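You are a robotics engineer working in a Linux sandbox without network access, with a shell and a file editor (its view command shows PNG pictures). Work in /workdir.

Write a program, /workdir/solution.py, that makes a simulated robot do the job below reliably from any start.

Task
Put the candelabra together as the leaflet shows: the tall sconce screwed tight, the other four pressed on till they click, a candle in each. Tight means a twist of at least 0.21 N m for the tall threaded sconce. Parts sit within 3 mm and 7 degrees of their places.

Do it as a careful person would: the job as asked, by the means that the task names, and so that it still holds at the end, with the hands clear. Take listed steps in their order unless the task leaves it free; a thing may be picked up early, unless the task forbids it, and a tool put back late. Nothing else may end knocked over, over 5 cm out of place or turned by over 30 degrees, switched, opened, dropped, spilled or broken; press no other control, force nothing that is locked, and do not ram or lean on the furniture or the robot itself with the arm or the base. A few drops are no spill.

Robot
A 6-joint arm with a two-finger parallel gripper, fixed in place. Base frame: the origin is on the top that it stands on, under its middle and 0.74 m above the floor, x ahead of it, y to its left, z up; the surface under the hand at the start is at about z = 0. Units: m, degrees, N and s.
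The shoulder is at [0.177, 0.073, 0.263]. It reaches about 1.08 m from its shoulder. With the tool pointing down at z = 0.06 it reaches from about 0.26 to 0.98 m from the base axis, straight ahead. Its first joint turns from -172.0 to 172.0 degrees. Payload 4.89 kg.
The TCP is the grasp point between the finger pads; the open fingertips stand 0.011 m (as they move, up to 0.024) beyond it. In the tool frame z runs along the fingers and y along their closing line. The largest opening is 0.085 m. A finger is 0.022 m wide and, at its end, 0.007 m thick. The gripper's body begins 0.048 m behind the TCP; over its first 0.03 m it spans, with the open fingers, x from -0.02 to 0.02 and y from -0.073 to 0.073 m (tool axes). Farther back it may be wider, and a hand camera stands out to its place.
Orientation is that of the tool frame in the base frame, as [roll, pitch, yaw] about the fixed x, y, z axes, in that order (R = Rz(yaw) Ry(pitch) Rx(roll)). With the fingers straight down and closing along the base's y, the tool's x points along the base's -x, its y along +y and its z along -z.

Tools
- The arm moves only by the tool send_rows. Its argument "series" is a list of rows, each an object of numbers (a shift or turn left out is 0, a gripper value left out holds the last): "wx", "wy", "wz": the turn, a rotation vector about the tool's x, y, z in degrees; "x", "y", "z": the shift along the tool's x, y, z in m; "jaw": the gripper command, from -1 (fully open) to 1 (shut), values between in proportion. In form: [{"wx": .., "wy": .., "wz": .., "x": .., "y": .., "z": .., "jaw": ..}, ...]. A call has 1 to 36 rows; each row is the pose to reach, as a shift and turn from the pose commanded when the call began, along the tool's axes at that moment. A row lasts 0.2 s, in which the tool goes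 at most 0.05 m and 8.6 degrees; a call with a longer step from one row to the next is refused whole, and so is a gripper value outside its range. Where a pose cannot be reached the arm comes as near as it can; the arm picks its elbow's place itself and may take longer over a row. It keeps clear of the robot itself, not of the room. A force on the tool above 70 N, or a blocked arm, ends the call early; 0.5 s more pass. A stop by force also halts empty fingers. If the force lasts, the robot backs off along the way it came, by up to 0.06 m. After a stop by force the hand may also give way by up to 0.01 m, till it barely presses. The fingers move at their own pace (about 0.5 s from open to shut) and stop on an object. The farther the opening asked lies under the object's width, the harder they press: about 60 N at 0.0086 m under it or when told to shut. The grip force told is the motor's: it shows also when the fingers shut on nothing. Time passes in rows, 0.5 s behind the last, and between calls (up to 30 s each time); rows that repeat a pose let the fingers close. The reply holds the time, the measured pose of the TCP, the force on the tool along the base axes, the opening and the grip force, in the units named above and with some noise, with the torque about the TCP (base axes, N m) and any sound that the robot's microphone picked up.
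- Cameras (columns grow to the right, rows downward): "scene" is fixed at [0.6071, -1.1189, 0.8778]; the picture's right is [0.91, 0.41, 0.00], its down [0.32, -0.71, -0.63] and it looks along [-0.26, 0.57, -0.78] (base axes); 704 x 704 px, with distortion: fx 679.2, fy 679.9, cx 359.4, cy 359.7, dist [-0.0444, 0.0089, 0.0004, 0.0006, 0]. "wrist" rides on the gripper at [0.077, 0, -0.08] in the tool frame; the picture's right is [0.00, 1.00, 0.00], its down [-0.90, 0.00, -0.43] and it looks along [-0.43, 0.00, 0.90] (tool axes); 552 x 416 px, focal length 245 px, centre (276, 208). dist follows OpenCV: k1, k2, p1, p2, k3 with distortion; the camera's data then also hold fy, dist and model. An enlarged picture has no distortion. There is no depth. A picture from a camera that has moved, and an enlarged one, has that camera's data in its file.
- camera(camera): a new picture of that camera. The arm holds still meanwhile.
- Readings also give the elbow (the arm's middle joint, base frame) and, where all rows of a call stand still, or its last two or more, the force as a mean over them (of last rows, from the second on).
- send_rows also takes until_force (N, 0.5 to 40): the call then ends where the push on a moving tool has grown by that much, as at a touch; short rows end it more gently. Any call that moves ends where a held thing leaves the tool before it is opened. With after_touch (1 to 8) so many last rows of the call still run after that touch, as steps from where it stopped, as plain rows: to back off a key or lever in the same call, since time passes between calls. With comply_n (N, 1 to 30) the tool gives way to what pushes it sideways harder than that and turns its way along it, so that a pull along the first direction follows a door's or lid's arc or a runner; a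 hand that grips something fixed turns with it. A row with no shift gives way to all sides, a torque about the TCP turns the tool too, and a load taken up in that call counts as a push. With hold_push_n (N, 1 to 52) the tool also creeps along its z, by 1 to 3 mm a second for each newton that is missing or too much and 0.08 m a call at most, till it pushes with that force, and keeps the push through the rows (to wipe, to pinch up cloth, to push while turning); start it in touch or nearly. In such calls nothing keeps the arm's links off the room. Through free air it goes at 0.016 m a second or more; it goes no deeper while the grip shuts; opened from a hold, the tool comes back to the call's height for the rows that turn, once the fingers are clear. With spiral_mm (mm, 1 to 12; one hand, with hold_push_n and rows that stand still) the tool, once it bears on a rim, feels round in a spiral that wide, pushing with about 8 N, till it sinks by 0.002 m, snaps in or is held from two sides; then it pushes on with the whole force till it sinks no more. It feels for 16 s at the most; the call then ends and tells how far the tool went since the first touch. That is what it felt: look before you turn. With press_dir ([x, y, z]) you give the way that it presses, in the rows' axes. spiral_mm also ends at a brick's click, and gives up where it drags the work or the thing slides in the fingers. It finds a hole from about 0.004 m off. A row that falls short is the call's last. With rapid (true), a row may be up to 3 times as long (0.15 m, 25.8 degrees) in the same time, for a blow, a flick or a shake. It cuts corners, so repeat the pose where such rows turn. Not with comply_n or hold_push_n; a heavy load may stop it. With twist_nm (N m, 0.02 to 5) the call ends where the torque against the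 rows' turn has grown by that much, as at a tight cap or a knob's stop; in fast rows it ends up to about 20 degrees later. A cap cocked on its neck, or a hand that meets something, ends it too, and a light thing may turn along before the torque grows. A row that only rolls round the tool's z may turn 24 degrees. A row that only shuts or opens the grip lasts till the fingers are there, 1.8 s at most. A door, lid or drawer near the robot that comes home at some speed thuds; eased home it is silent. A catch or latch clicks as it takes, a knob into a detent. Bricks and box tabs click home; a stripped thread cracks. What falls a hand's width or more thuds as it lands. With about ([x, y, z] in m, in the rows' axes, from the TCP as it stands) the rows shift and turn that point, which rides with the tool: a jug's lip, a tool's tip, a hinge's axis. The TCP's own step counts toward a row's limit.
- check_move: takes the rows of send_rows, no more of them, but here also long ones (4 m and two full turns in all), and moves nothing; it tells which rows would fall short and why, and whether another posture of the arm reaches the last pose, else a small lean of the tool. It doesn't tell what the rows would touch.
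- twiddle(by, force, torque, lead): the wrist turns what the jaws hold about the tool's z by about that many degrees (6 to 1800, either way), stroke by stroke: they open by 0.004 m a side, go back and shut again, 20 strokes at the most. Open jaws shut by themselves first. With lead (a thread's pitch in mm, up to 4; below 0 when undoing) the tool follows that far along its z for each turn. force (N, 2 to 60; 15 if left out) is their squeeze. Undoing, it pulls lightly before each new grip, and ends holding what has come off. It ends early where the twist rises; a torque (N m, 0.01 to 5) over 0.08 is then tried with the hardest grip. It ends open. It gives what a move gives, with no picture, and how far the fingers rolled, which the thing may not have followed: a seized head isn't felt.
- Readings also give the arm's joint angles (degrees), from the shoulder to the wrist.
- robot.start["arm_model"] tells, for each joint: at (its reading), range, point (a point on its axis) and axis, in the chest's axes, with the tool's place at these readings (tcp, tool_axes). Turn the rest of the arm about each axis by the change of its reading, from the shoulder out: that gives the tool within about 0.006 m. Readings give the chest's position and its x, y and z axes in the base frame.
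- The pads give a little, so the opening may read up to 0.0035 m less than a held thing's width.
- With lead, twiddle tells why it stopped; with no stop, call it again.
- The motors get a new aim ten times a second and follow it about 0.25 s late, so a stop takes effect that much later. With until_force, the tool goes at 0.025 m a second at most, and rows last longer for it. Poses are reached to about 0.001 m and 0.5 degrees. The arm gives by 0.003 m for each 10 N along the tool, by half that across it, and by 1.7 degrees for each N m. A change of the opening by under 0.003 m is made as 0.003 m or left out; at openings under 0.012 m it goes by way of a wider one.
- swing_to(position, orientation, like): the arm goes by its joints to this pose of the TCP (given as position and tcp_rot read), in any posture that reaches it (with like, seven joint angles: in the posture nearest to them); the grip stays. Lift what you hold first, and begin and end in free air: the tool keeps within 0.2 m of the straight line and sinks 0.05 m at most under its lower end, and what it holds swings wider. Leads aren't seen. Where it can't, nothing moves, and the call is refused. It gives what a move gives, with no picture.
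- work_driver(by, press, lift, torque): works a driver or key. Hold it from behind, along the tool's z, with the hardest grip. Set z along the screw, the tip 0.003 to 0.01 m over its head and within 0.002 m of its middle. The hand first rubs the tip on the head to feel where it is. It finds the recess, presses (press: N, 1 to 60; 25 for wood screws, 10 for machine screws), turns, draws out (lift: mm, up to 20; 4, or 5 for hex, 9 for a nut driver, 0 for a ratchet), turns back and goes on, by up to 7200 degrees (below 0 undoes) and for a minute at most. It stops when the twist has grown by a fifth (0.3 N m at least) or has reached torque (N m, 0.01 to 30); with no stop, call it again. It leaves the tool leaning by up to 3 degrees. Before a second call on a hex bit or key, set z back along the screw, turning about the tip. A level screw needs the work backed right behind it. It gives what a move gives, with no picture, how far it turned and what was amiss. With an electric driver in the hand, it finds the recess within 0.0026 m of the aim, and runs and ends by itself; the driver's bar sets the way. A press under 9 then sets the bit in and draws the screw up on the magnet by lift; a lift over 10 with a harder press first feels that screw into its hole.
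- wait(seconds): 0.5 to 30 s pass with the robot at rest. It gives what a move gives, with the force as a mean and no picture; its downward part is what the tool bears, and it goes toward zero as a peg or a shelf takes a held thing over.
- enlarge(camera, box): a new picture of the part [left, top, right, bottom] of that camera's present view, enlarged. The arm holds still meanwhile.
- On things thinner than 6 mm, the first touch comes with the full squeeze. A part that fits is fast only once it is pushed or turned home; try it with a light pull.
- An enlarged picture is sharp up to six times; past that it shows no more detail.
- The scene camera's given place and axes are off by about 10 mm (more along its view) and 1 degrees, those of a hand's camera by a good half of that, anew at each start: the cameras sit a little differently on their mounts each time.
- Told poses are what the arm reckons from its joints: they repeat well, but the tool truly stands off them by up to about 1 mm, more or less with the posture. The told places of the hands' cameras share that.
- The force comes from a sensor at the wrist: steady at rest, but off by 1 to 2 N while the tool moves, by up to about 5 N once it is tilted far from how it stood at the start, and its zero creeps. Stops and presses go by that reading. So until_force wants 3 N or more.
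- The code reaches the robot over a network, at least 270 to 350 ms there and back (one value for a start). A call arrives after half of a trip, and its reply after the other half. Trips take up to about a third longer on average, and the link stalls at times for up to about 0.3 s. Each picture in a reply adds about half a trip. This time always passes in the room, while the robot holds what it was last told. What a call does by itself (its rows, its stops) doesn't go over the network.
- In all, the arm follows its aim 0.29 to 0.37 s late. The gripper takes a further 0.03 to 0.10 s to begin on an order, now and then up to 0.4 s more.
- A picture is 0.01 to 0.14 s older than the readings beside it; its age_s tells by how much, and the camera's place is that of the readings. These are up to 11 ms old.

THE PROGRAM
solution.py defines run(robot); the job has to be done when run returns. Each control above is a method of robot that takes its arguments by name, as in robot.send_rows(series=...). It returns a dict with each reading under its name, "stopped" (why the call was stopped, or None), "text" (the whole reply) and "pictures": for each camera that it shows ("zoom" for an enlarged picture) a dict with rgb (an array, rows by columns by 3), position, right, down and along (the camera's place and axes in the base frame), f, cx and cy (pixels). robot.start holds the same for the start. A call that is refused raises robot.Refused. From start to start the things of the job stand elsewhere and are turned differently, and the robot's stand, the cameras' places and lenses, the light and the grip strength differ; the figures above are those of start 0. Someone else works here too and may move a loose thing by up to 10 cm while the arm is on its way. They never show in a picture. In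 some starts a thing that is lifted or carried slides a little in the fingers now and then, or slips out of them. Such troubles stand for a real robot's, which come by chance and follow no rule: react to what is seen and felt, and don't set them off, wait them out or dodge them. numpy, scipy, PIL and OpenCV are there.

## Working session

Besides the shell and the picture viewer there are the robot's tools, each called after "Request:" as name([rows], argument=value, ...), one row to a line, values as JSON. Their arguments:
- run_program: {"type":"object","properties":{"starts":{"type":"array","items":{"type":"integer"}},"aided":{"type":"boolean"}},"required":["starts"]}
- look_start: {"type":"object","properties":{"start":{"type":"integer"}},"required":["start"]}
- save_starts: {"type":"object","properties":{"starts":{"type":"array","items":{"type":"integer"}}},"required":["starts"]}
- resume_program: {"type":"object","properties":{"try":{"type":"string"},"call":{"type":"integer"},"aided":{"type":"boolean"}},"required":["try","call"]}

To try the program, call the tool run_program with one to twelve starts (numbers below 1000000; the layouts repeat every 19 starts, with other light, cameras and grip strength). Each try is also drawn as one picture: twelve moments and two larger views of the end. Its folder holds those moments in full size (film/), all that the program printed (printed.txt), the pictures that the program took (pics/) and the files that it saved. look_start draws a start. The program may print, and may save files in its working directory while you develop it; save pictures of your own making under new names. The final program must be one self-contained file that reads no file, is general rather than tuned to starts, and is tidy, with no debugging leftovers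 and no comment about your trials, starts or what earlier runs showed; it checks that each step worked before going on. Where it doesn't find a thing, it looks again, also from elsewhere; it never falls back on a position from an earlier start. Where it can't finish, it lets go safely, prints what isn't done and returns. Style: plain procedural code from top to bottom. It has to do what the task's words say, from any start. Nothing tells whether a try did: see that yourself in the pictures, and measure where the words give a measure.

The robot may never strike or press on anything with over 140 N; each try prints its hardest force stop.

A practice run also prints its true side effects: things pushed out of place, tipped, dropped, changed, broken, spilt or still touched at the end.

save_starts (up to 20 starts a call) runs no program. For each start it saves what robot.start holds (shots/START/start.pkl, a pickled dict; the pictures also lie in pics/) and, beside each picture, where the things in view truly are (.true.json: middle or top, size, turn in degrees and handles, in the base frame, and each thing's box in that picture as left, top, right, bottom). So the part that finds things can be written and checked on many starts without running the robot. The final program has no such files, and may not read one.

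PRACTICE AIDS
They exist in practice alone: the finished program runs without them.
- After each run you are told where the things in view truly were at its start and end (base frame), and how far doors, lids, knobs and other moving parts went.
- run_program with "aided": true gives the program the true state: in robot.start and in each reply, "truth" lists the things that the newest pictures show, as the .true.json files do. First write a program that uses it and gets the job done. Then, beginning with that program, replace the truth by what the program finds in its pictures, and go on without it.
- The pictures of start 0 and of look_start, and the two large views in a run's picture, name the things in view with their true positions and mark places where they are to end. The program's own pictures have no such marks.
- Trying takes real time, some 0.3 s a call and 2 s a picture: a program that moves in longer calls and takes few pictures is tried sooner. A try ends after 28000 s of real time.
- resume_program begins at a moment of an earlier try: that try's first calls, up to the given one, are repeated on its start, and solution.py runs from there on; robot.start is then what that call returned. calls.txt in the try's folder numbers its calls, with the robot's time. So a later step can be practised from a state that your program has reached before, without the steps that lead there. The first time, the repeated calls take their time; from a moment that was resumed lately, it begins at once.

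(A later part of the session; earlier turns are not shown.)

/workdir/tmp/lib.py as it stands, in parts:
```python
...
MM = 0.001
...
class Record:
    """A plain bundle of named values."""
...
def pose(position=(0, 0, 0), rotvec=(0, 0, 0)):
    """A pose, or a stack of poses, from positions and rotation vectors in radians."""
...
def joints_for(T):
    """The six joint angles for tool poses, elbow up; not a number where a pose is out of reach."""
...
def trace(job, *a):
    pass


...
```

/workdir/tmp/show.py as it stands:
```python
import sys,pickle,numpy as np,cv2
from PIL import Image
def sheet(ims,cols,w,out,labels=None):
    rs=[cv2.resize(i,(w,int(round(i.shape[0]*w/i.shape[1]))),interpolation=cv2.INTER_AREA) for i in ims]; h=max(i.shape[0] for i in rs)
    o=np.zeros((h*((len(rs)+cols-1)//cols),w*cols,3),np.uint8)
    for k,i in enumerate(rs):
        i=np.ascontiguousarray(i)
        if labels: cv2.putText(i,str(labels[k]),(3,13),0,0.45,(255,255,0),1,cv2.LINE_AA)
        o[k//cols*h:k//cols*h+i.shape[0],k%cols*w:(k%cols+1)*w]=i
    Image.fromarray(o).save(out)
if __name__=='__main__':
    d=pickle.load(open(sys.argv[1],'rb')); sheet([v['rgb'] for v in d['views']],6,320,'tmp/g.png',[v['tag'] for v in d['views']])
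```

View /workdir/tmp/g.png

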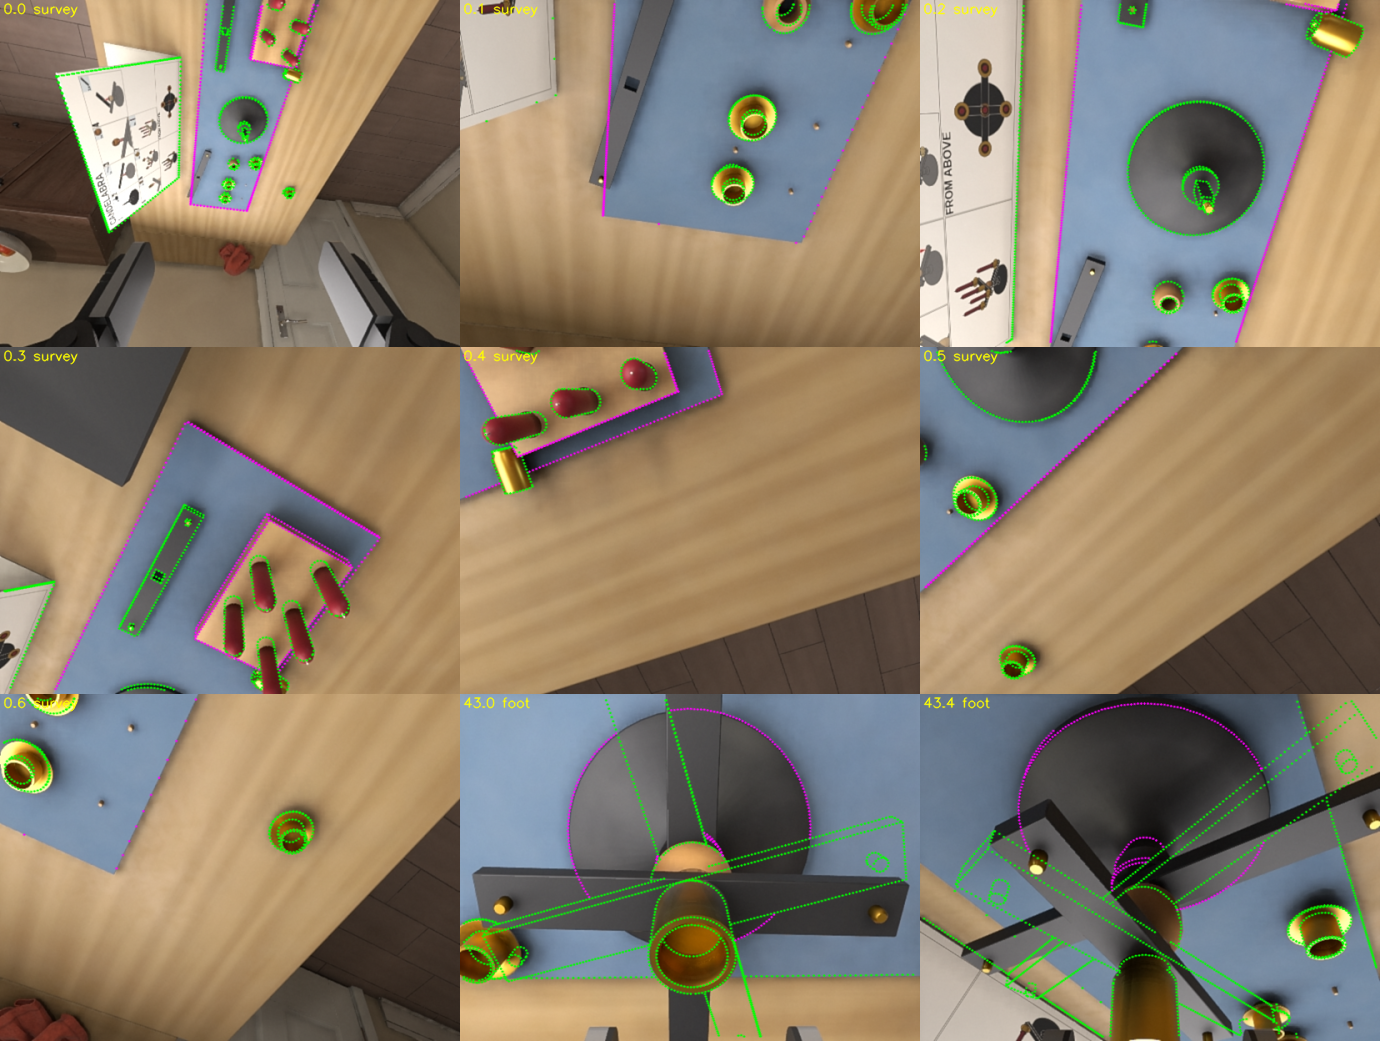

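```bash
cd /workdir && sed -n 220,228p runs/022_start8/calls.txt | cut -c1-400; cat tmp/core0.py | head -80; ls runs/010_start9 runs/015_start9
```

```text
220 530.7 s send_rows
221 535.4 s send_rows
222 539.0 s send_rows
223 540.6 s send_rows
224 542.0 s send_rows
225 543.6 s send_rows
226 545.1 s send_rows
227 545.4 s enlarge
228 545.9 s enlarge
import numpy as np, pickle, time
from scipy.spatial.transform import Rotation as Ro
S={}
EZ=np.array([0,0,1.])
def pose(r):
    return np.array(r['position']), Ro.from_euler('xyz',r['tcp_rot'],degrees=True).as_matrix()
def Rz(a): return Ro.from_euler('z',a,degrees=True).as_matrix()
def down(yaw,tilt=0):
    return (Ro.from_euler('z',yaw,degrees=True)*Ro.from_euler('y',180+tilt,degrees=True)).as_matrix()
def ik(p,R):
    W=p-0.242*R[:,2]-np.array([0.06,0,0.263])
    j1=np.arctan2(W[1],W[0])-np.arcsin(0.1333/np.hypot(W[0],W[1]))
    n=np.array([-np.sin(j1),np.cos(j1),0]); a=np.cross(n,R[:,2]); a/=np.linalg.norm(a)
    c=W+0.1*a-0.1333*n
    j6=np.degrees(np.arctan2(np.cross(a,R[:,0])@R[:,2],a@R[:,0]))
    return np.linalg.norm(c),j6
def brief(r):
    t=r['text'].split('\n')
    return ' | '.join(x for x in t if not x.startswith(('chest','elbow','joint')))
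def send(robot,rows,**kw):
    S['r']=r=robot.send_rows(series=[{k:float(v) for k,v in row.items()} for row in rows],**kw)
    return r
def go(robot,p,R,jaw=None,step=0.04,quiet=True,**kw):
    p=np.array(p,float)
    p0,R0=pose(S['r'])
    best=None
    w=Ro.from_matrix(R@R0.T).as_quat(); psi0=np.degrees(2*np.arctan2(w[2],w[3])); psi0=(psi0+180)%360-180
    for psi in [psi0,psi0-360*np.sign(psi0)]:
        w=Ro.from_matrix(R0.T@Rz(-psi)@R).as_rotvec()
        n=int(max(np.linalg.norm(p-p0)/step,(abs(psi)+np.degrees(np.linalg.norm(w)))/8))+1
        path=[(p0+(p-p0)*a,Rz(psi*a)@R0@Ro.from_rotvec(w*a).as_matrix()) for a in np.arange(0,n+1)/n]
        j=np.array([ik(*q)[1] for q in path])
        if np.abs(np.diff(j)).max()<90 and np.abs(j[1:]).max()<174: break
    else: print('NO PATH',p,j.round())
    if ik(p,R)[0]>0.815: print('FAR',p,ik(p,R))
    for k in range(0,n,20):
        pb,Rb=path[k]; rows=[]
        for q,Q in path[k+1:k+21]:
            d=Rb.T@(q-pb); w=Ro.from_matrix(Rb.T@Q).as_rotvec(degrees=True)
            rows.append(dict(x=d[0],y=d[1],z=d[2],wx=w[0],wy=w[1],wz=w[2]))
            if jaw is not None: rows[-1]['jaw']=jaw
        if not kw: rows.append(rows[-1])
        r=send(robot,rows,**kw)
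    if not quiet or r['stopped'] or 'reach' in r['text']: print('go',np.round(p,4),brief(r))
    return r
def grip(robot,width):
    r=send(robot,[dict(jaw=np.clip(1-2*width/0.085,-1,1))]); print('grip',width,brief(r)); return r
SHOTS=[]
def shot(robot,cam,box=None,tag=''):
    r=robot.camera(camera=cam) if box is None else robot.enlarge(camera=cam,box=[int(round(b)) for b in box])
    p=list(r['pictures'].values())[0]
    p['tag']=tag; p['cam']=cam; p['reading']={k:v for k,v in S['r'].items() if k not in('pictures','truth')}
    SHOTS.append(p); return p
CAM=np.array([0.077,0,-0.0795]); CR=np.array([[0,-0.9027,-0.4302],[1,0,0],[0,-0.4302,0.9027]])
def zoom(robot,P,rad,tag=''):
    p,R=pose(S['r']); c=(R@CR).T@(np.array(P)-p-R@CAM)
    u,v=276+244.6*c[0]/c[2],208+244.6*c[1]/c[2]; h=max(244.6*rad/c[2],34.7); w=h*552/416
    u=np.clip(u,w,552-w); v=np.clip(v,h,416-h)
    return shot(robot,'wrist',[u-w,v-h,u+w,v+h],tag)
def zoom_scene(robot,P,rad,tag=''):
    s=S['scene']=S.get('scene') or robot.camera(camera='scene')['pictures']['scene']; d=np.array(P)-s['position']; z=d@s['along']
    u,v=s['cx']+s['f']*(d@s['right'])/z,s['cy']+s['f']*(d@s['down'])/z; h=max(s['f']*rad/z,58.7)
    u=np.clip(u,h,704-h); v=np.clip(v,h,704-h)
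    return shot(robot,'scene',[u-h,v-h,u+h,v+h],tag)
def save(name): pickle.dump(SHOTS,open(name,'wb'))
def joints(p,R,side):
    W=p-0.242*R[:,2]-np.array([0.06,0,0.263])
    j1=np.arctan2(W[1],W[0])-np.arcsin(0.1333/np.hypot(W[0],W[1]))
    u=np.array([np.cos(j1),np.sin(j1),0]); n=np.cross(EZ,u); a=side*np.cross(n,R[:,2]); a/=np.linalg.norm(a)
    c=W+0.1*a; x,z=c@u,c[2]; d=np.hypot(x,z); L1,L2=0.425,0.3922
    q4=np.arccos((d*d-L1*L1-L2*L2)/(2*L1*L2)); q2=np.arctan2(x,z)-np.arctan2(L2*np.sin(q4),L1+L2*np.cos(q4))
    q5=q2+q4-np.arctan2(a[2],-a@u); q5=(q5+1.3)%(2*np.pi)-1.3
    return np.degrees([j1,q2,0,q4,q5,side*np.arccos(n@R[:,2]),np.arctan2(np.cross(a,R[:,0])@R[:,2],a@R[:,0])])
def fk(q):
    q=np.radians(q); r=lambda ax,a:Ro.from_rotvec(np.array(ax)*a).as_matrix()
    A=r([0,0,1],q[0]); B=A@r([0,1,0],q[1]); C=B@r([0,1,0],q[3]); D=C@r([0,-1,0],q[4])
    E=D@r([-1,0,0],q[5]-np.pi/2); R=E@r([0,0,-1],q[6])@np.diag([-1,1,-1.])
    W=np.array([0.06,0,0.263])+0.425*B[:,2]+0.3922*C[:,2]+0.1333*A[:,1]+0.1*D[:,0]
    return W+0.242*R[:,2],R
def ik(p,R):
runs/010_start9:
calls.txt
film
film.png
pics
printed.txt
solution.py

runs/015_start9:
calls.txt
film
film.png
pics
printed.txt
solution.py
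```

```bash
cd /workdir && cat > tmp/tr.py <<'EOF'
from dev import *
import re
def trace_rows(run):
    out=[]
    for l in open(glob.glob(f'/workdir/runs/{run}*/trace.txt')[0]):
        m=re.match(r'\s*(\d+)\s+([\d.]+) (\w+) n(\d+) (.*)-> p\[(.*?)\] r\[(.*?)\] f\[(.*?)\]',l)
        if m:
            p,r,f=(np.array(m[k].split(),float) for k in (6,7,8))
            out.append(Record(call=int(m[1]),t=float(m[2]),name=m[3],n=int(m[4]),opt=m[5].strip(),T=pose(p*MM,Rotation.from_euler('xyz',r,degrees=True).as_rotvec()),f=f,line=l))
    return out
if __name__=='__main__':
    for r in trace_rows(sys.argv[1]):
        if int(sys.argv[2])<=r.call<=int(sys.argv[3]): print(r.call,r.n,r.opt[:20],r.T[:3,3]/MM,np.degrees(joints_for(r.T)))
EOF
python3 tmp/tr.py 022_start8 222 238; python3 tmp/tr.py 022_start8 362 367; grep -h "joint angles" runs/01[0-7]_start9/printed.txt | head
```

```text
222 13  [ 313.7 -535.4  216. ] [-77.57  19.77 101.67 121.22  90.18  95.83]
223 3  [ 312.7 -536.3  216.4] [-77.8   19.6  101.97 121.78  89.92  95.5 ]
224 3  [ 312.9 -534.8  216.8] [-77.75  19.42 102.16 121.79  89.92  95.55]
225 3  [ 311.9 -535.5  216.1] [-77.75  19.72 101.7  121.1   90.17  95.55]
226 3  [ 313.9 -535.5  216.9] [-77.49  19.53 102.04 121.93  90.34  95.81]
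229 3  [ 312.2 -535.3  218.5] [-77.83  19.31 102.02 121.54  89.92  95.47]
230 3  [ 313.  -534.7  218.1] [-77.91  19.37 101.93 121.24  89.49  94.88]
231 3  [ 312.4 -535.2  218.2] [-77.74  19.54 101.59 120.82  90.07  95.66]
232 3  [ 313.7 -535.2  218.5] [-77.72  19.37 101.95 121.53  89.82  95.58]
233 14 {'until_force': 4} [ 312.3 -535.3  166.1] [-77.68  23.47 105.27 129.12  90.23  95.11]
234 3  [ 313.4 -534.8  166.3] [-77.74  23.49 105.11 128.72  89.81  95.66]
235 3  [ 312.4 -535.5  166.2] [-77.75  23.71 104.61 127.92  90.06  95.55]
236 3  [ 312.4 -535.4  166.7] [-77.85  23.47 105.07 128.66  89.81  95.45]
237 3  [ 313.2 -534.9  166.4] [-77.77  23.48 105.11 128.7   89.81  95.03]
238 20 {'until_force': 4} [ 313.3 -535.4   94.9] [-77.77  30.45 107.82 138.39  89.81  95.03]
362 3  [ 313.3 -533.2  228.9] [ -77.54   18.4   101.58  120.32   90.23 -159.34]
363 13 {'until_force': 4} [ 312.5 -533.   177.1] [ -77.62   22.31  104.99  127.64   90.23 -159.42]
364 3  [ 314.3 -533.3  176.7] [ -77.45   22.46  104.83  127.63   90.24 -159.25]
365 3  [ 314.2 -532.9  177.3] [ -77.56   22.21  105.25  128.22   89.97 -158.86]
366 3  [ 312.7 -533.1  176.2] [ -77.54   22.4   105.04  127.84   90.36 -159.44]
367 3  [ 314.4 -533.2  176.9] [ -77.48   22.25  105.31  128.47   90.13 -159.48]
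joint angles: [-63.4, -8.7, 0.0, 119.8, 111.4, 90.2, -63.4]
dict_keys(['stopped', 'text', 'time_s', 'position', 'tcp_rot', 'ft_force', 'mean force', 'torque', 'width', 'grasp_force', 'joint angles', 'elbow', "joints allow a turn about the tool's z of", 'chest position', 'chest axes', 'heard', 'truth', 'pictures'])
dict_keys(['stopped', 'text', 'time_s', 'position', 'tcp_rot', 'ft_force', 'mean force', 'torque', 'width', 'grasp_force', 'joint angles', 'elbow', "joints allow a turn about the tool's z of", 'chest position', 'chest axes', 'truth', 'pictures'])
```

```bash
cd /workdir && grep -oh "stopped[^|]*" runs/0[01]*/printed.txt | sed 's/[0-9.-]\+/N/g' | sort | uniq -c | sort -rn | head -20 | cut -c1-330; grep -h "sank\|felt" runs/0[01]*/printed.txt | head -5 | cut -c1-900
```

```text
     27 stopped in row N: the force on the tool changed by as much as was asked; the commanded pose now lies on the row's line, as far along as the tool got
     14 stopped', 'text', 'taken', 'pictures']
      7 stopped', 'text', 'N times; it has an f, cx and cy of its own', 'pictures']
      4 stopped: the jaws are shut, and hold nothing
      4 stopped in row N: the torque grew by the amount asked; the commanded pose is now the measured one
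      1 stopped: the twist at the wrist rose to the torque asked for
      1 stopped': None, 'text': 'would fall short: row N, N (row N: joint N at its end (N is at the shoulder); short by N m and N degrees; no clear posture reaches the last pose from here)', 'would fall short': 'row N, N (row N: joint N at its end (N is at the shoulder); short by N m and N degrees; no clear posture reaches the l
      1 stopped': None, 'text': 'every row is in reach', 'every row is in reach': '', 'pictures': {}}
      1 stopped', 'text', 'time_s', 'position', 'tcp_rot', 'ft_force', 'mean force', 'torque', 'width', 'grasp_force', 'joint angles', 'elbow', "joints allow a turn about the tool's z of", 'chest position', 'chest axes', 'truth', 'pictures'])
      1 stopped', 'text', 'time_s', 'position', 'tcp_rot', 'ft_force', 'mean force', 'torque', 'width', 'grasp_force', 'joint angles', 'elbow', "joints allow a turn about the tool's z of", 'chest position', 'chest axes', 'heard', 'truth', 'pictures'])
      1 stopped in row N: it sank and bears again, or is held from two sides; the commanded pose is now the measured one
time_s: 688.5 | position: [0.3913, -0.5318, 0.159] | tcp_rot: [179.8, -0.1, 0.0] | ft_force: [0.7, -0.2, 2.5] | mean force: [-0.36, 0.88, 8.43] | torque: [0.0, 0.06, 0.01] | width: 0.0276 | grasp_force: 46.1 | the tool went since the first touch: [0.0005, -0.0041, -0.0058] | stopped in row 4: it sank and bears again, or is held from two sides; the commanded pose is now the measured one
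```

```bash
cd /workdir && grep -l twiddle runs/0[01]*/solution.py; for f in $(grep -l twiddle runs/0[01]*/solution.py); do echo == $f; sed -n '/^def run/,$p' $f | cut -c1-200 | head -50; cut -c1-330 $(dirname $f)/printed.txt | tail -32; done
```

```text
runs/013_start9/solution.py
runs/014_start9/solution.py
runs/015_start9/solution.py
== runs/013_start9/solution.py
def run(robot):
    S['r']=robot.wait(seconds=0.5)
    r=send(robot,[{}]*5,hold_push_n=6); print(brief(r))
    for k in range(24):
        r=send(robot,[dict(wz=5),dict(wz=10),dict(wz=15),dict(wz=15),dict(wz=15),dict(wz=15)] ,twist_nm=0.4); print(k,r['joint angles'][6],brief(r))
        if r['stopped'] or r['joint angles'][6]>155: break
    weigh(robot); inhand(robot,'on',0.04)
    S['r']=r=robot.twiddle(by=720,force=30,torque=0.35,lead=1.25); print(brief(r))
    weigh(robot); inhand(robot,'on',0.04)
time_s: 336.2 | position: [0.3149, -0.5306, 0.1673] | tcp_rot: [-179.8, -0.2, 180.0] | ft_force: [-0.1, 0.3, 3.2] | mean force: [-0.13, 0.31, 3.4] | torque: [0.04, -0.01, 0.01] | width: 0.0281 | grasp_force: 45.8
0 -62.8 time_s: 338.5 | position: [0.3151, -0.5303, 0.1673] | tcp_rot: [180.0, -0.1, 165.4] | ft_force: [-0.3, 1.3, 5.7] | mean force: [-0.19, 1.32, 5.53] | torque: [0.12, -0.06, 0.0] | width: 0.0281 | grasp_force: 45.2
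1 -47.9 time_s: 340.7 | position: [0.3153, -0.5304, 0.1673] | tcp_rot: [179.8, 0.0, 150.4] | ft_force: [0.4, 2.0, 5.3] | mean force: [0.59, 2.18, 5.51] | torque: [0.13, -0.12, 0.02] | width: 0.0281 | grasp_force: 45.4
2 -32.8 time_s: 342.9 | position: [0.3157, -0.5312, 0.1662] | tcp_rot: [-179.8, 0.2, 135.4] | ft_force: [2.0, -2.3, 0.9] | mean force: [2.52, -2.02, 0.87] | torque: [-0.06, -0.11, 0.0] | width: 0.0281 | grasp_force: 45.5
3 -17.8 time_s: 345.1 | position: [0.3156, -0.531, 0.1662] | tcp_rot: [-180.0, 0.6, 120.4] | ft_force: [2.0, -3.1, -0.2] | mean force: [2.17, -2.98, -0.04] | torque: [-0.07, -0.12, 0.0] | width: 0.0281 | grasp_force: 45.6
4 -2.7 time_s: 347.4 | position: [0.3153, -0.5312, 0.166] | tcp_rot: [180.0, 0.7, 105.2] | ft_force: [1.5, -2.5, 1.5] | mean force: [1.53, -2.3, 1.63] | torque: [-0.11, -0.12, 0.01] | width: 0.0281 | grasp_force: 45.7
5 12.3 time_s: 349.6 | position: [0.3146, -0.5311, 0.1662] | tcp_rot: [179.8, 0.5, 90.1] | ft_force: [1.4, -2.2, 0.3] | mean force: [1.21, -2.59, 0.37] | torque: [-0.17, -0.05, 0.01] | width: 0.0281 | grasp_force: 45.3
6 27.4 time_s: 351.8 | position: [0.315, -0.5313, 0.166] | tcp_rot: [180.0, 0.3, 75.1] | ft_force: [-0.1, -0.7, -0.3] | mean force: [-0.17, -1.07, -0.08] | torque: [-0.03, 0.03, -0.01] | width: 0.0281 | grasp_force: 45.0
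7 42.6 time_s: 354.0 | position: [0.3147, -0.5312, 0.166] | tcp_rot: [179.9, 0.4, 59.9] | ft_force: [-2.2, -3.0, -0.4] | mean force: [-1.83, -2.95, -0.34] | torque: [-0.05, 0.0, 0.0] | width: 0.0281 | grasp_force: 46.0
8 57.7 time_s: 356.2 | position: [0.3147, -0.5307, 0.1664] | tcp_rot: [179.9, 0.4, 45.0] | ft_force: [-2.6, -2.7, 0.1] | mean force: [-2.04, -2.5, -0.03] | torque: [-0.08, 0.03, 0.0] | width: 0.0281 | grasp_force: 45.0
9 72.7 time_s: 358.5 | position: [0.3144, -0.5308, 0.1661] | tcp_rot: [179.9, 0.4, 30.0] | ft_force: [-2.4, -3.0, 0.2] | mean force: [-2.37, -2.98, 0.18] | torque: [-0.05, 0.06, 0.0] | width: 0.0281 | grasp_force: 45.4
10 87.5 time_s: 360.7 | position: [0.3144, -0.5308, 0.1662] | tcp_rot: [-179.9, 0.3, 15.1] | ft_force: [-3.2, 0.3, 0.6] | mean force: [-3.17, -0.04, 0.85] | torque: [0.11, 0.05, 0.0] | width: 0.0281 | grasp_force: 45.6
11 102.7 time_s: 362.9 | position: [0.3143, -0.5305, 0.1659] | tcp_rot: [179.6, 0.4, 0.0] | ft_force: [-4.6, -0.2, 0.6] | mean force: [-4.61, 0.0, 0.71] | torque: [0.07, 0.17, 0.0] | width: 0.0281 | grasp_force: 45.1
12 117.3 time_s: 365.1 | position: [0.3144, -0.5305, 0.166] | tcp_rot: [179.9, 0.2, -14.8] | ft_force: [-3.4, 1.4, 1.0] | mean force: [-3.57, 1.15, 0.89] | torque: [0.14, 0.1, 0.01] | width: 0.0281 | grasp_force: 45.5
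13 132.3 time_s: 367.4 | position: [0.314, -0.5304, 0.1659] | tcp_rot: [179.9, 0.3, -29.8] | ft_force: [-3.4, 1.8, 0.6] | mean force: [-3.54, 1.83, 0.72] | torque: [0.14, 0.14, 0.0] | width: 0.0281 | grasp_force: 45.6
14 147.5 time_s: 369.6 | position: [0.3147, -0.53, 0.1661] | tcp_rot: [180.0, 0.3, -44.9] | ft_force: [-2.2, 1.3, 1.3] | mean force: [-2.58, 1.42, 1.22] | torque: [0.11, 0.05, 0.0] | width: 0.0281 | grasp_force: 45.4
15 162.3 time_s: 371.8 | position: [0.3147, -0.5299, 0.1663] | tcp_rot: [180.0, 0.3, -59.7] | ft_force: [-2.3, 4.4, 3.2] | mean force: [-2.48, 3.99, 3.03] | torque: [0.26, 0.08, 0.0] | width: 0.0281 | grasp_force: 46.2
wait  time_s: 373.2 | position: [0.3147, -0.5299, 0.1663] | tcp_rot: [180.0, 0.3, -59.7] | ft_force: [-2.1, 4.0, 3.2] | mean force: [-2.23, 4.27, 3.08] | torque: [0.3, 0.1, 0.01] | width: 0.0281 | grasp_force: 45.8
time_s: 435.8 | position: [0.3157, -0.5305, 0.1632] | tcp_rot: [-180.0, 1.1, 120.6] | ft_force: [-0.3, 0.0, -0.8] | mean force: [-0.26, -0.16, -0.78] | torque: [-0.01, -0.05, 0.01] | width: 0.0424 | grasp_force: 0.1 | fingers rolled: 720.0 | strokes: 6
wait  time_s: 437.2 | position: [0.3157, -0.5305, 0.1632] | tcp_rot: [-180.0, 1.1, 120.6] | ft_force: [-0.3, -0.2, -0.9] | mean force: [-0.26, -0.2, -0.83] | torque: [0.03, -0.04, 0.0] | width: 0.0424 | grasp_force: 0.0
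== runs/014_start9/solution.py
def run(robot):
    S['r']=robot.wait(seconds=0.5); truth(robot,'tall')
    for k in range(12):
        r=send(robot,[dict(z=0.008 if k==0 else 0.0012)]*4); print(k,brief(r)); truth(robot,'tall')
        if r['ft_force'][2]>12: break
    weigh(robot); truth(robot,'tall')
    for k in range(8):
        r=send(robot,[dict(wz=10),dict(wz=20),dict(wz=28),dict(wz=28),dict(wz=28),dict(wz=28)] ,twist_nm=0.4); print(k,r['joint angles'][6],brief(r));  truth(robot,'tall')
    for k in range(4):
        S['r']=r=robot.twiddle(by=360,force=30,torque=0.35,lead=1.25); print(brief(r)); truth(robot,'tall')
9 time_s: 352.4 | position: [0.315, -0.5304, 0.1556] | tcp_rot: [-179.7, 0.1, -179.9] | ft_force: [-0.1, -0.2, 0.5] | mean force: [-0.14, -0.49, 0.35] | torque: [0.01, -0.02, 0.01] | width: 0.0 | grasp_force: 35.4
   truth [([0.535, -0.547, 0.015], 165.0, 90, [0.0, 0.029])]
10 time_s: 354.8 | position: [0.3152, -0.5304, 0.1548] | tcp_rot: [-179.7, 0.1, -179.9] | ft_force: [-0.3, -0.3, 0.2] | mean force: [-0.2, -0.43, 0.33] | torque: [0.03, -0.03, 0.01] | width: 0.0 | grasp_force: 35.8
   truth [([0.535, -0.547, 0.015], 165.0, 90, [0.0, 0.029])]
11 time_s: 357.1 | position: [0.315, -0.5304, 0.1536] | tcp_rot: [-179.7, 0.1, -179.9] | ft_force: [-0.1, -0.8, 0.6] | mean force: [-0.27, -0.62, 0.51] | torque: [0.1, -0.02, 0.01] | width: 0.0 | grasp_force: 36.0
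   truth [([0.535, -0.547, 0.015], 165.0, 90, [0.0, 0.029])]
wait  time_s: 359.1 | position: [0.315, -0.5304, 0.1536] | tcp_rot: [-179.7, 0.1, -179.9] | ft_force: [-0.3, -0.7, 0.4] | mean force: [-0.26, -0.66, 0.62] | torque: [0.08, -0.04, 0.0] | width: 0.0 | grasp_force: 35.4
   truth [([0.535, -0.547, 0.015], 165.0, 90, [0.0, 0.029])]
0 -49.6 time_s: 361.9 | position: [0.3149, -0.5304, 0.1536] | tcp_rot: [-179.8, 0.1, 152.1] | ft_force: [-0.1, -1.0, -1.0] | mean force: [-0.33, -0.3, 0.45] | torque: [0.02, -0.05, -0.01] | width: 0.0 | grasp_force: 35.9
   truth [([0.535, -0.547, 0.015], 165.0, 90, [0.0, 0.029])]
1 -21.6 time_s: 364.6 | position: [0.3149, -0.5302, 0.1536] | tcp_rot: [-179.8, 0.5, 124.1] | ft_force: [-0.2, -0.6, 0.0] | mean force: [-0.17, -0.5, 0.06] | torque: [0.07, -0.03, 0.0] | width: 0.0 | grasp_force: 35.5
   truth [([0.535, -0.547, 0.015], 165.0, 90, [0.0, 0.029])]
2 6.7 time_s: 367.4 | position: [0.315, -0.5303, 0.1536] | tcp_rot: [-179.9, 0.5, 95.9] | ft_force: [-0.5, -0.3, 0.0] | mean force: [-0.23, -0.43, -0.03] | torque: [0.02, -0.08, 0.0] | width: 0.0 | grasp_force: 36.1
   truth [([0.535, -0.547, 0.015], 165.0, 90, [0.0, 0.029])]
3 34.4 time_s: 370.2 | position: [0.3149, -0.5304, 0.1536] | tcp_rot: [179.6, 0.2, 68.0] | ft_force: [-0.3, -0.1, -0.2] | mean force: [-0.25, -0.26, 0.24] | torque: [0.02, -0.04, 0.0] | width: 0.0 | grasp_force: 35.8
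   truth [([0.535, -0.547, 0.015], 165.0, 90, [0.0, 0.029])]
4 62.4 time_s: 372.9 | position: [0.3149, -0.5304, 0.1536] | tcp_rot: [179.6, 0.2, 40.1] | ft_force: [-0.3, -0.6, 0.0] | mean force: [-0.29, -0.6, 0.1] | torque: [0.07, -0.04, 0.0] | width: 0.0 | grasp_force: 35.5
   truth [([0.535, -0.547, 0.015], 165.0, 90, [0.0, 0.029])]
5 90.3 time_s: 375.7 | position: [0.3149, -0.5305, 0.1536] | tcp_rot: [179.6, 0.1, 12.3] | ft_force: [-0.1, -0.5, -0.4] | mean force: [-0.22, -0.38, -0.17] | torque: [0.07, -0.03, 0.0] | width: 0.0 | grasp_force: 35.5
   truth [([0.535, -0.547, 0.015], 165.0, 90, [0.0, 0.029])]
6 118.6 time_s: 378.4 | position: [0.3149, -0.5306, 0.1536] | tcp_rot: [179.6, 0.1, -16.0] | ft_force: [-0.9, 0.3, 2.2] | mean force: [-0.62, 0.32, 2.42] | torque: [0.07, -0.08, 0.02] | width: 0.0 | grasp_force: 36.1
   truth [([0.535, -0.547, 0.015], 165.0, 90, [0.0, 0.029])]
7 146.5 time_s: 381.2 | position: [0.3149, -0.5304, 0.1536] | tcp_rot: [179.9, -0.4, -44.1] | ft_force: [-0.2, -0.4, 0.3] | mean force: [-0.43, -0.02, 1.57] | torque: [0.05, -0.04, -0.01] | width: 0.0 | grasp_force: 36.0
   truth [([0.535, -0.547, 0.015], 165.0, 90, [0.0, 0.029])]
time_s: 384.3 | position: [0.3149, -0.5304, 0.1536] | tcp_rot: [179.9, -0.4, -44.0] | ft_force: [-0.2, -0.2, -0.1] | mean force: [-0.34, -0.35, 0.11] | torque: [0.02, -0.04, -0.01] | width: 0.0 | grasp_force: 35.7 | fingers rolled: 0.0 | strokes: 0 | stopped: the jaws are shut, and hold nothing
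   truth [([0.535, -0.547, 0.015], 165.0, 90, [0.0, 0.029])]
time_s: 387.3 | position: [0.3149, -0.5304, 0.1536] | tcp_rot: [179.9, -0.4, -44.0] | ft_force: [-0.4, -0.2, 0.1] | mean force: [-0.35, -0.3, 0.1] | torque: [0.02, -0.06, -0.01] | width: 0.0 | grasp_force: 36.0 | fingers rolled: 0.0 | strokes: 0 | stopped: the jaws are shut, and hold nothing
   truth [([0.535, -0.547, 0.015], 165.0, 90, [0.0, 0.029])]
time_s: 390.4 | position: [0.3149, -0.5304, 0.1536] | tcp_rot: [179.9, -0.4, -44.0] | ft_force: [-0.3, -0.1, -0.1] | mean force: [-0.42, -0.35, 0.09] | torque: [0.0, -0.04, 0.0] | width: 0.0 | grasp_force: 35.9 | fingers rolled: 0.0 | strokes: 0 | stopped: the jaws are shut, and hold nothing
   truth [([0.535, -0.547, 0.015], 165.0, 90, [0.0, 0.029])]
time_s: 393.4 | position: [0.3149, -0.5304, 0.1536] | tcp_rot: [179.9, -0.4, -44.0] | ft_force: [-0.2, -0.4, 0.0] | mean force: [-0.41, -0.36, 0.07] | torque: [0.05, -0.04, -0.01] | width: 0.0 | grasp_force: 35.9 | fingers rolled: 0.0 | strokes: 0 | stopped: the jaws are shut, and hold nothing
   truth [([0.535, -0.547, 0.015], 165.0, 90, [0.0, 0.029])]
== runs/015_start9/solution.py
def run(robot):
    weigh(robot); truth(robot,'tall')
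    if S['r']['width']<0.01: return
    for k in range(4):
        r=send(robot,[dict(z=0.001)]*4); print(k,brief(r)); truth(robot,'tall')
        if r['ft_force'][2]>8: break
    weigh(robot); truth(robot,'tall')
    for k in range(8):
        r=send(robot,[dict(wz=10),dict(wz=20),dict(wz=28),dict(wz=28),dict(wz=28),dict(wz=28)] ,twist_nm=0.4); print(k,r['joint angles'][6],brief(r));  truth(robot,'tall')
    for k in range(5):
        S['r']=r=robot.twiddle(by=360,force=30,torque=0.35,lead=1.25); print(brief(r)); truth(robot,'tall')
        if r['stopped']: break
2 time_s: 341.4 | position: [0.3149, -0.5308, 0.1674] | tcp_rot: [-179.8, -0.2, -180.0] | ft_force: [-0.3, 1.1, 5.5] | mean force: [-0.34, 0.81, 5.54] | torque: [0.04, -0.01, 0.0] | width: 0.0281 | grasp_force: 45.5
   truth [([0.312, -0.531, 0.15], 166.0, 0, [0.129, 0.171])]
3 time_s: 343.8 | position: [0.3149, -0.5308, 0.1674] | tcp_rot: [-179.8, -0.2, -180.0] | ft_force: [-0.5, 1.4, 7.8] | mean force: [-0.54, 1.55, 7.92] | torque: [0.13, 0.0, 0.0] | width: 0.0281 | grasp_force: 45.1
   truth [([0.312, -0.531, 0.15], 166.0, 0, [0.129, 0.171])]
wait  time_s: 345.8 | position: [0.3149, -0.5309, 0.1674] | tcp_rot: [-179.8, -0.2, -180.0] | ft_force: [-0.7, 1.5, 7.7] | mean force: [-0.54, 1.47, 7.87] | torque: [0.11, -0.04, 0.0] | width: 0.0281 | grasp_force: 44.9
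   truth [([0.312, -0.531, 0.15], 166.0, 0, [0.129, 0.171])]
0 -49.9 time_s: 348.6 | position: [0.3153, -0.5308, 0.1674] | tcp_rot: [-180.0, -0.1, 152.4] | ft_force: [-0.3, 3.0, 10.1] | mean force: [-0.41, 3.07, 10.25] | torque: [0.15, -0.04, 0.02] | width: 0.0281 | grasp_force: 45.4
   truth [([0.313, -0.529, 0.15], 139.0, 0, [0.129, 0.171])]
1 -21.6 time_s: 351.3 | position: [0.3163, -0.5316, 0.1637] | tcp_rot: [180.0, 0.6, 124.2] | ft_force: [4.6, -4.5, -1.0] | mean force: [3.46, -4.19, -0.14] | torque: [-0.16, -0.18, 0.01] | width: 0.0281 | grasp_force: 45.0
   truth [([0.314, -0.53, 0.146], 110.0, 1, [0.125, 0.168])]
2 6.1 time_s: 354.1 | position: [0.3154, -0.5316, 0.1632] | tcp_rot: [-179.9, 0.7, 96.4] | ft_force: [1.0, -5.2, -3.6] | mean force: [1.05, -4.04, -2.19] | torque: [-0.12, -0.05, 0.0] | width: 0.0281 | grasp_force: 45.4
   truth [([0.315, -0.529, 0.146], 83.0, 1, [0.125, 0.167])]
3 34.3 time_s: 356.8 | position: [0.3146, -0.5318, 0.1633] | tcp_rot: [179.7, 0.5, 68.1] | ft_force: [-0.5, -5.2, -2.8] | mean force: [-0.56, -5.34, -2.72] | torque: [-0.1, -0.03, 0.01] | width: 0.0281 | grasp_force: 46.1
   truth [([0.315, -0.529, 0.146], 54.0, 1, [0.125, 0.167])]
4 62.1 time_s: 359.6 | position: [0.3142, -0.5314, 0.1631] | tcp_rot: [-180.0, 0.5, 40.5] | ft_force: [-1.5, -3.2, -2.0] | mean force: [-1.5, -3.08, -2.11] | torque: [-0.01, 0.05, 0.01] | width: 0.0281 | grasp_force: 45.8
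   truth [([0.315, -0.53, 0.146], 27.0, 1, [0.125, 0.167])]
5 90.3 time_s: 362.4 | position: [0.3136, -0.5309, 0.1628] | tcp_rot: [180.0, 0.2, 12.1] | ft_force: [-4.3, -1.2, -1.9] | mean force: [-3.92, -0.93, -1.5] | torque: [0.02, 0.08, 0.01] | width: 0.0281 | grasp_force: 45.1
   truth [([0.316, -0.53, 0.145], -2.0, 1, [0.124, 0.167])]
6 118.4 time_s: 365.1 | position: [0.3137, -0.5302, 0.1629] | tcp_rot: [179.8, 0.4, -15.9] | ft_force: [-4.6, 2.2, -1.0] | mean force: [-4.64, 2.06, -1.01] | torque: [0.16, 0.14, 0.0] | width: 0.0281 | grasp_force: 46.1
   truth [([0.316, -0.531, 0.145], -30.0, 1, [0.124, 0.167])]
7 146.4 time_s: 367.9 | position: [0.314, -0.5294, 0.1627] | tcp_rot: [-179.9, 0.4, -43.9] | ft_force: [-3.4, 3.1, -1.2] | mean force: [-3.54, 3.11, -1.16] | torque: [0.2, 0.11, 0.01] | width: 0.0281 | grasp_force: 44.8
   truth [([0.315, -0.531, 0.145], -58.0, 1, [0.124, 0.166])]
time_s: 397.7 | position: [0.3151, -0.5303, 0.1615] | tcp_rot: [-179.8, 0.6, -43.8] | ft_force: [-0.3, -0.2, -0.2] | mean force: [-0.38, -0.25, -0.2] | torque: [0.02, -0.05, 0.0] | width: 0.0429 | grasp_force: 0.2 | fingers rolled: 360.0 | strokes: 3
   truth [([0.315, -0.53, 0.142], -66.0, 0, [0.121, 0.163])]
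time_s: 427.5 | position: [0.315, -0.5298, 0.1603] | tcp_rot: [179.8, 0.3, -43.6] | ft_force: [-0.1, -0.4, -0.3] | mean force: [0.03, -0.45, -0.54] | torque: [0.05, -0.02, 0.0] | width: 0.0437 | grasp_force: 0.0 | fingers rolled: 360.0 | strokes: 3
   truth [([0.315, -0.53, 0.14], -65.0, 0, [0.119, 0.161])]
time_s: 457.4 | position: [0.3154, -0.53, 0.159] | tcp_rot: [179.8, 0.0, -43.5] | ft_force: [-0.2, -0.2, -0.2] | mean force: [-0.06, -0.15, -0.25] | torque: [0.01, -0.04, -0.01] | width: 0.0429 | grasp_force: 0.0 | fingers rolled: 360.0 | strokes: 3
   truth [([0.315, -0.53, 0.139], -64.0, 0, [0.118, 0.16])]
time_s: 487.1 | position: [0.3156, -0.5303, 0.1576] | tcp_rot: [-179.8, -0.3, -43.4] | ft_force: [-0.1, -0.2, -0.6] | mean force: [-0.13, -0.27, -0.57] | torque: [0.01, -0.02, 0.0] | width: 0.0437 | grasp_force: 0.0 | fingers rolled: 360.0 | strokes: 3
   truth [([0.315, -0.53, 0.138], -63.0, 0, [0.117, 0.159])]
time_s: 509.5 | position: [0.3156, -0.5302, 0.1576] | tcp_rot: [180.0, 0.1, 118.0] | ft_force: [0.0, -0.3, -0.2] | mean force: [0.11, -0.28, -0.07] | torque: [0.03, 0.0, 0.0] | width: 0.0437 | grasp_force: 0.1 | fingers rolled: 7.0 | strokes: 2 | stopped: the twist at the wrist rose to the torque asked for
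   truth [([0.315, -0.53, 0.138], -79.0, 0, [0.117, 0.159])]
```

```bash
cd /workdir && awk '$1>=515 && $1<=526 || $1>=749 && $1<=762 || $1>=325 && $1<=337 || $1>=472 && $1<=484' runs/022_start8/trace.txt | cut -c1-220; python3 tmp/nv.py 022_start8 4 345 10 12 19 27 32 36 39 52 54 57 68 76
```

```text
 326  761.9 send n3   -> p[ 486.5 -383.6   89.3] r[179.8  45.8  -6.7] f[-0.1 -2.3  2.4] t[0.19, -0.22, -0.2] w36.4 g0  
 327  766.6 send n19 {'until_force': 6}  -> p[ 433.6 -376.9   37.4] r[-179.6   45.4   -6.3] f[ 0.3 -2.5  2.9] t[0.23, -0.26, -0.23] w36.4 g0  
 328  768.1 send n3   -> p[ 433.3 -377.5   36.3] r[179.3  45.4  -7. ] f[-0.1 -2.2  3. ] t[0.2, -0.31, -0.18] w36.4 g0  
 329  769.6 send n3   -> p[ 433.7 -377.1   37.3] r[-179.7   45.4   -6.8] f[-0.2 -1.9  3.1] t[0.15, -0.33, -0.17] w36.4 g0  
 330  770.9 send n1  jaw1.00 -> p[ 433.8 -377.3   37.4] r[-179.8   45.3   -6.8] f[ 0.3 -2.3  3. ] t[0.18, -0.3, -0.17] w28.1 g54  
 331  775.6 send n19 {'until_force': 9}  -> p[ 433.9 -377.6  112.6] r[-179.8   45.3   -6.8] f[ 0.  -2.1  0.9] t[0.17, -0.28, -0.18] w28.1 g54  
 332  780.0 send n16   -> p[ 483.9 -362.3   91.6] r[-134.5   -0.1   86.4] f[-0.4 -1.8  1.3] t[0.17, -0.33, -0.12] w28.1 g54  
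 333  784.1 send n16   -> p[ 531.9 -340.    70.3] r[-180.   -45.  -179.9] f[-0.2 -2.1  1.7] t[0.21, -0.35, -0.19] w28.1 g54  
 334  786.8 send n11 {'until_force': 4}  -> p[ 532.3 -340.    44.1] r[-179.9  -45.   180. ] f[-0.1 -1.5  3.8] t[0.17, -0.33, -0.13] w28.1 g54  stopped in row 9: the force on the tool changed by as much as was aske
 335  788.1 send n1  jaw0.15 -> p[ 532.3 -340.1   44.2] r[ 179.7  -44.6 -179.7] f[-0.2 -1.7  3.1] t[0.18, -0.35, -0.12] w36.4 g0  
 336  792.9 send n19 {'until_force': 10}  -> p[ 585.3 -340.2   97.4] r[ 179.7  -44.6 -179.7] f[-0.4 -2.   2.6] t[0.19, -0.29, -0.18] w36.4 g0  
 337  795.1 send n6   -> p[ 580.1 -361.3  100.1] r[180.  -30.1 159.8] f[ 0.8 -0.5  1.8] t[0.03, -0.02, 0.02] w36.4 g0  
 473 1201.2 send n19 {'until_force': 9}  -> p[ 337.9 -614.3  299.3] r[-179.6    0.3   75. ] f[ 0.8 -0.6  0.4] t[0.1, 0.11, -0.02] w26.8 g53  
 474 1203.2 send n5   -> p[ 349.2 -554.1  401.2] r[179.7  -0.1  80.2] f[ 0.8 -0.6  0. ] t[0.09, 0.11, 0.0] w26.8 g54  
 477 1212.5 send n13   -> p[ 538.8 -400.2   68.3] r[-179.5   -0.1  104.9] f[ 0.6 -0.8  0.4] t[0.13, 0.08, 0.02] w26.8 g54  
 478 1214.1 send n3   -> p[ 539.8 -400.6   70.4] r[179.7   0.1 104.9] f[ 1.1 -0.4 -0.3] t[0.05, 0.17, -0.01] w26.8 g54  
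 479 1215.6 send n3   -> p[ 539.9 -400.5   70. ] r[179.9  -0.4 105.3] f[ 0.9 -0.5 -0.1] t[0.06, 0.12, 0.01] w26.8 g54  
 480 1217.1 send n3   -> p[ 540.5 -399.7   69.5] r[-179.9    0.3  104.9] f[ 0.6 -0.5 -0.3] t[0.09, 0.11, -0.01] w26.8 g53  
 481 1218.7 send n3   -> p[ 539.8 -400.6   69.3] r[179.7   0.1 104.8] f[ 0.4 -0.4  0. ] t[0.06, 0.07, 0.0] w26.8 g54  
 482 1221.4 send n11 {'until_force': 4}  -> p[ 539.9 -399.5   41.3] r[179.9  -0.3 104.9] f[ 0.8 -0.4  1.9] t[0.09, 0.13, 0.01] w26.8 g54  stopped in row 10: the force on the tool changed by as much as was ask
 483 1222.8 send n1  jaw0.16 -> p[ 539.9 -399.5   41.3] r[179.9  -0.3 104.9] f[ 1.  -0.5  1.1] t[0.09, 0.17, 0.01] w35.6 g0  
 484 1227.5 send n19 {'until_force': 10}  -> p[ 540.4 -399.3  116. ] r[179.9  -0.3 104.9] f[ 0.8 -0.7  0.6] t[0.12, 0.12, -0.03] w35.6 g0  
 516 1297.9 send n3   -> p[ 311.3 -794.3  125.5] r[-180.    -0.4  134.7] f[ 1.1 -0.7  0.7] t[0.11, 0.17, 0.0] w35.6 g0  
 517 1299.4 send n3   -> p[ 310.4 -794.4  124.9] r[180.    0.1 135.2] f[ 1.2 -0.7  0.4] t[0.13, 0.19, -0.01] w35.6 g0  
 518 1301.0 send n3   -> p[ 310.8 -793.2  125. ] r[180.    0.1 135.2] f[ 1.4 -0.9  0.8] t[0.15, 0.2, 0.0] w35.6 g0  
 519 1302.5 send n3   -> p[ 310.6 -794.7  125.8] r[180.    0.1 134.7] f[ 1.2 -0.2  0.4] t[0.05, 0.19, -0.02] w35.6 g0  
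 520 1307.2 send n19 {'until_force': 6}  -> p[ 310.5 -794.1   50.1] r[-180.     0.1  135.2] f[ 0.6 -0.3  1.1] t[0.05, 0.1, 0.02] w35.6 g0  
 521 1308.9 send n1  jaw1.00 -> p[ 310.5 -794.1   50.2] r[-180.     0.1  135.2] f[ 0.7 -0.4  1.1] t[0.11, 0.1, 0.01] w0.0 g44  
 522 1310.2 send n1  jaw0.81 -> p[ 310.5 -794.1   50.2] r[-180.     0.1  135.2] f[ 0.7 -0.4  1.1] t[0.05, 0.14, 0.02] w8.1 g0  
 523 1315.0 send n19 {'until_force': 10}  -> p[ 311.  -793.3  124.9] r[-180.     0.1  135.2] f[ 0.8 -0.1  0.6] t[0.04, 0.12, 0.0] w8.1 g0  
 524 1319.2 send n16   -> p[ 123.4 -701.9  387.6] r[ 180.    29.8 -139.9] f[2.  0.1 0.4] t[-0.06, 0.23, 0.09] w8.1 g0  
 526 1323.0 send n11   -> p[ 322.3 -530.7  209.4] r[-179.8    0.1 -100.4] f[ 1.1 -0.6  1.1] t[0.11, 0.15, 0.01] w8.1 g0  
 750 1852.5 send n3   -> p[ 555.4 -794.4  113.1] r[-179.9    7.6  119.9] f[ 1.8 -1.2  1.2] t[0.22, 0.31, -0.02] w36.4 g0  
 751 1857.2 send n19 {'until_force': 6}  -> p[ 560.8 -803.6   38.4] r[-179.9    7.6  119.8] f[ 1.9 -0.7  1.6] t[0.14, 0.31, -0.01] w36.4 g0  
 752 1858.7 send n3   -> p[ 560.  -802.9   38.6] r[-179.9    7.6  120.3] f[ 1.9 -0.7  2. ] t[0.16, 0.31, -0.02] w36.4 g0  
 753 1860.2 send n3   -> p[ 560.6 -803.4   37.9] r[-179.9    7.6  119.9] f[ 1.7 -0.8  1.8] t[0.16, 0.27, 0.0] w36.4 g0  
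 754 1861.7 send n3   -> p[ 560.5 -803.5   38.1] r[-179.9    7.6  119.8] f[ 2.  -0.7  1.9] t[0.15, 0.32, -0.01] w35.9 g0  
 755 1863.2 send n3   -> p[ 560.1 -802.9   39. ] r[-179.9    7.6  120.3] f[ 2.1 -1.3  1.4] t[0.21, 0.33, -0.01] w35.9 g0  
 756 1864.5 send n1  jaw1.00 -> p[ 560.1 -802.9   39. ] r[-179.9    7.6  120.3] f[ 1.8 -1.1  1.4] t[0.17, 0.31, -0.01] w26.8 g54  
 757 1869.2 send n19 {'until_force': 9}  -> p[ 560.9 -803.   113.8] r[-179.9    7.6  120.3] f[ 1.7 -1.2  0.3] t[0.19, 0.27, -0.03] w26.8 g54  
 758 1873.8 send n17   -> p[ 537.7 -661.8   70.1] r[ 179.8    7.6 -135.1] f[ 2.  -1.3  0.7] t[0.2, 0.33, 0.07] w26.8 g54  
 759 1875.4 send n3   -> p[ 538.6 -661.2   69.7] r[ 179.8    7.5 -135.1] f[ 2.1 -1.1  0.8] t[0.16, 0.34, 0.08] w26.8 g54  
 760 1878.3 send n11 {'until_force': 4}  -> p[ 538.7 -661.7   39. ] r[-179.7    7.5 -135.1] f[ 2.  -0.6  2. ] t[0.12, 0.33, 0.07] w26.8 g54  stopped in row 10: the force on the tool changed by as much as was ask
 761 1879.6 send n1  jaw0.16 -> p[ 538.7 -661.7   38.9] r[-179.7    7.5 -135.1] f[ 2.2 -0.7  1.8] t[0.09, 0.39, 0.07] w35.6 g0  
 762 1884.3 send n19 {'until_force': 10}  -> p[ 531.9 -667.6  113. ] r[-179.7    7.5 -135.1] f[ 1.8 -1.   1.3] t[0.14, 0.29, 0.05] w35.9 g0  
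```

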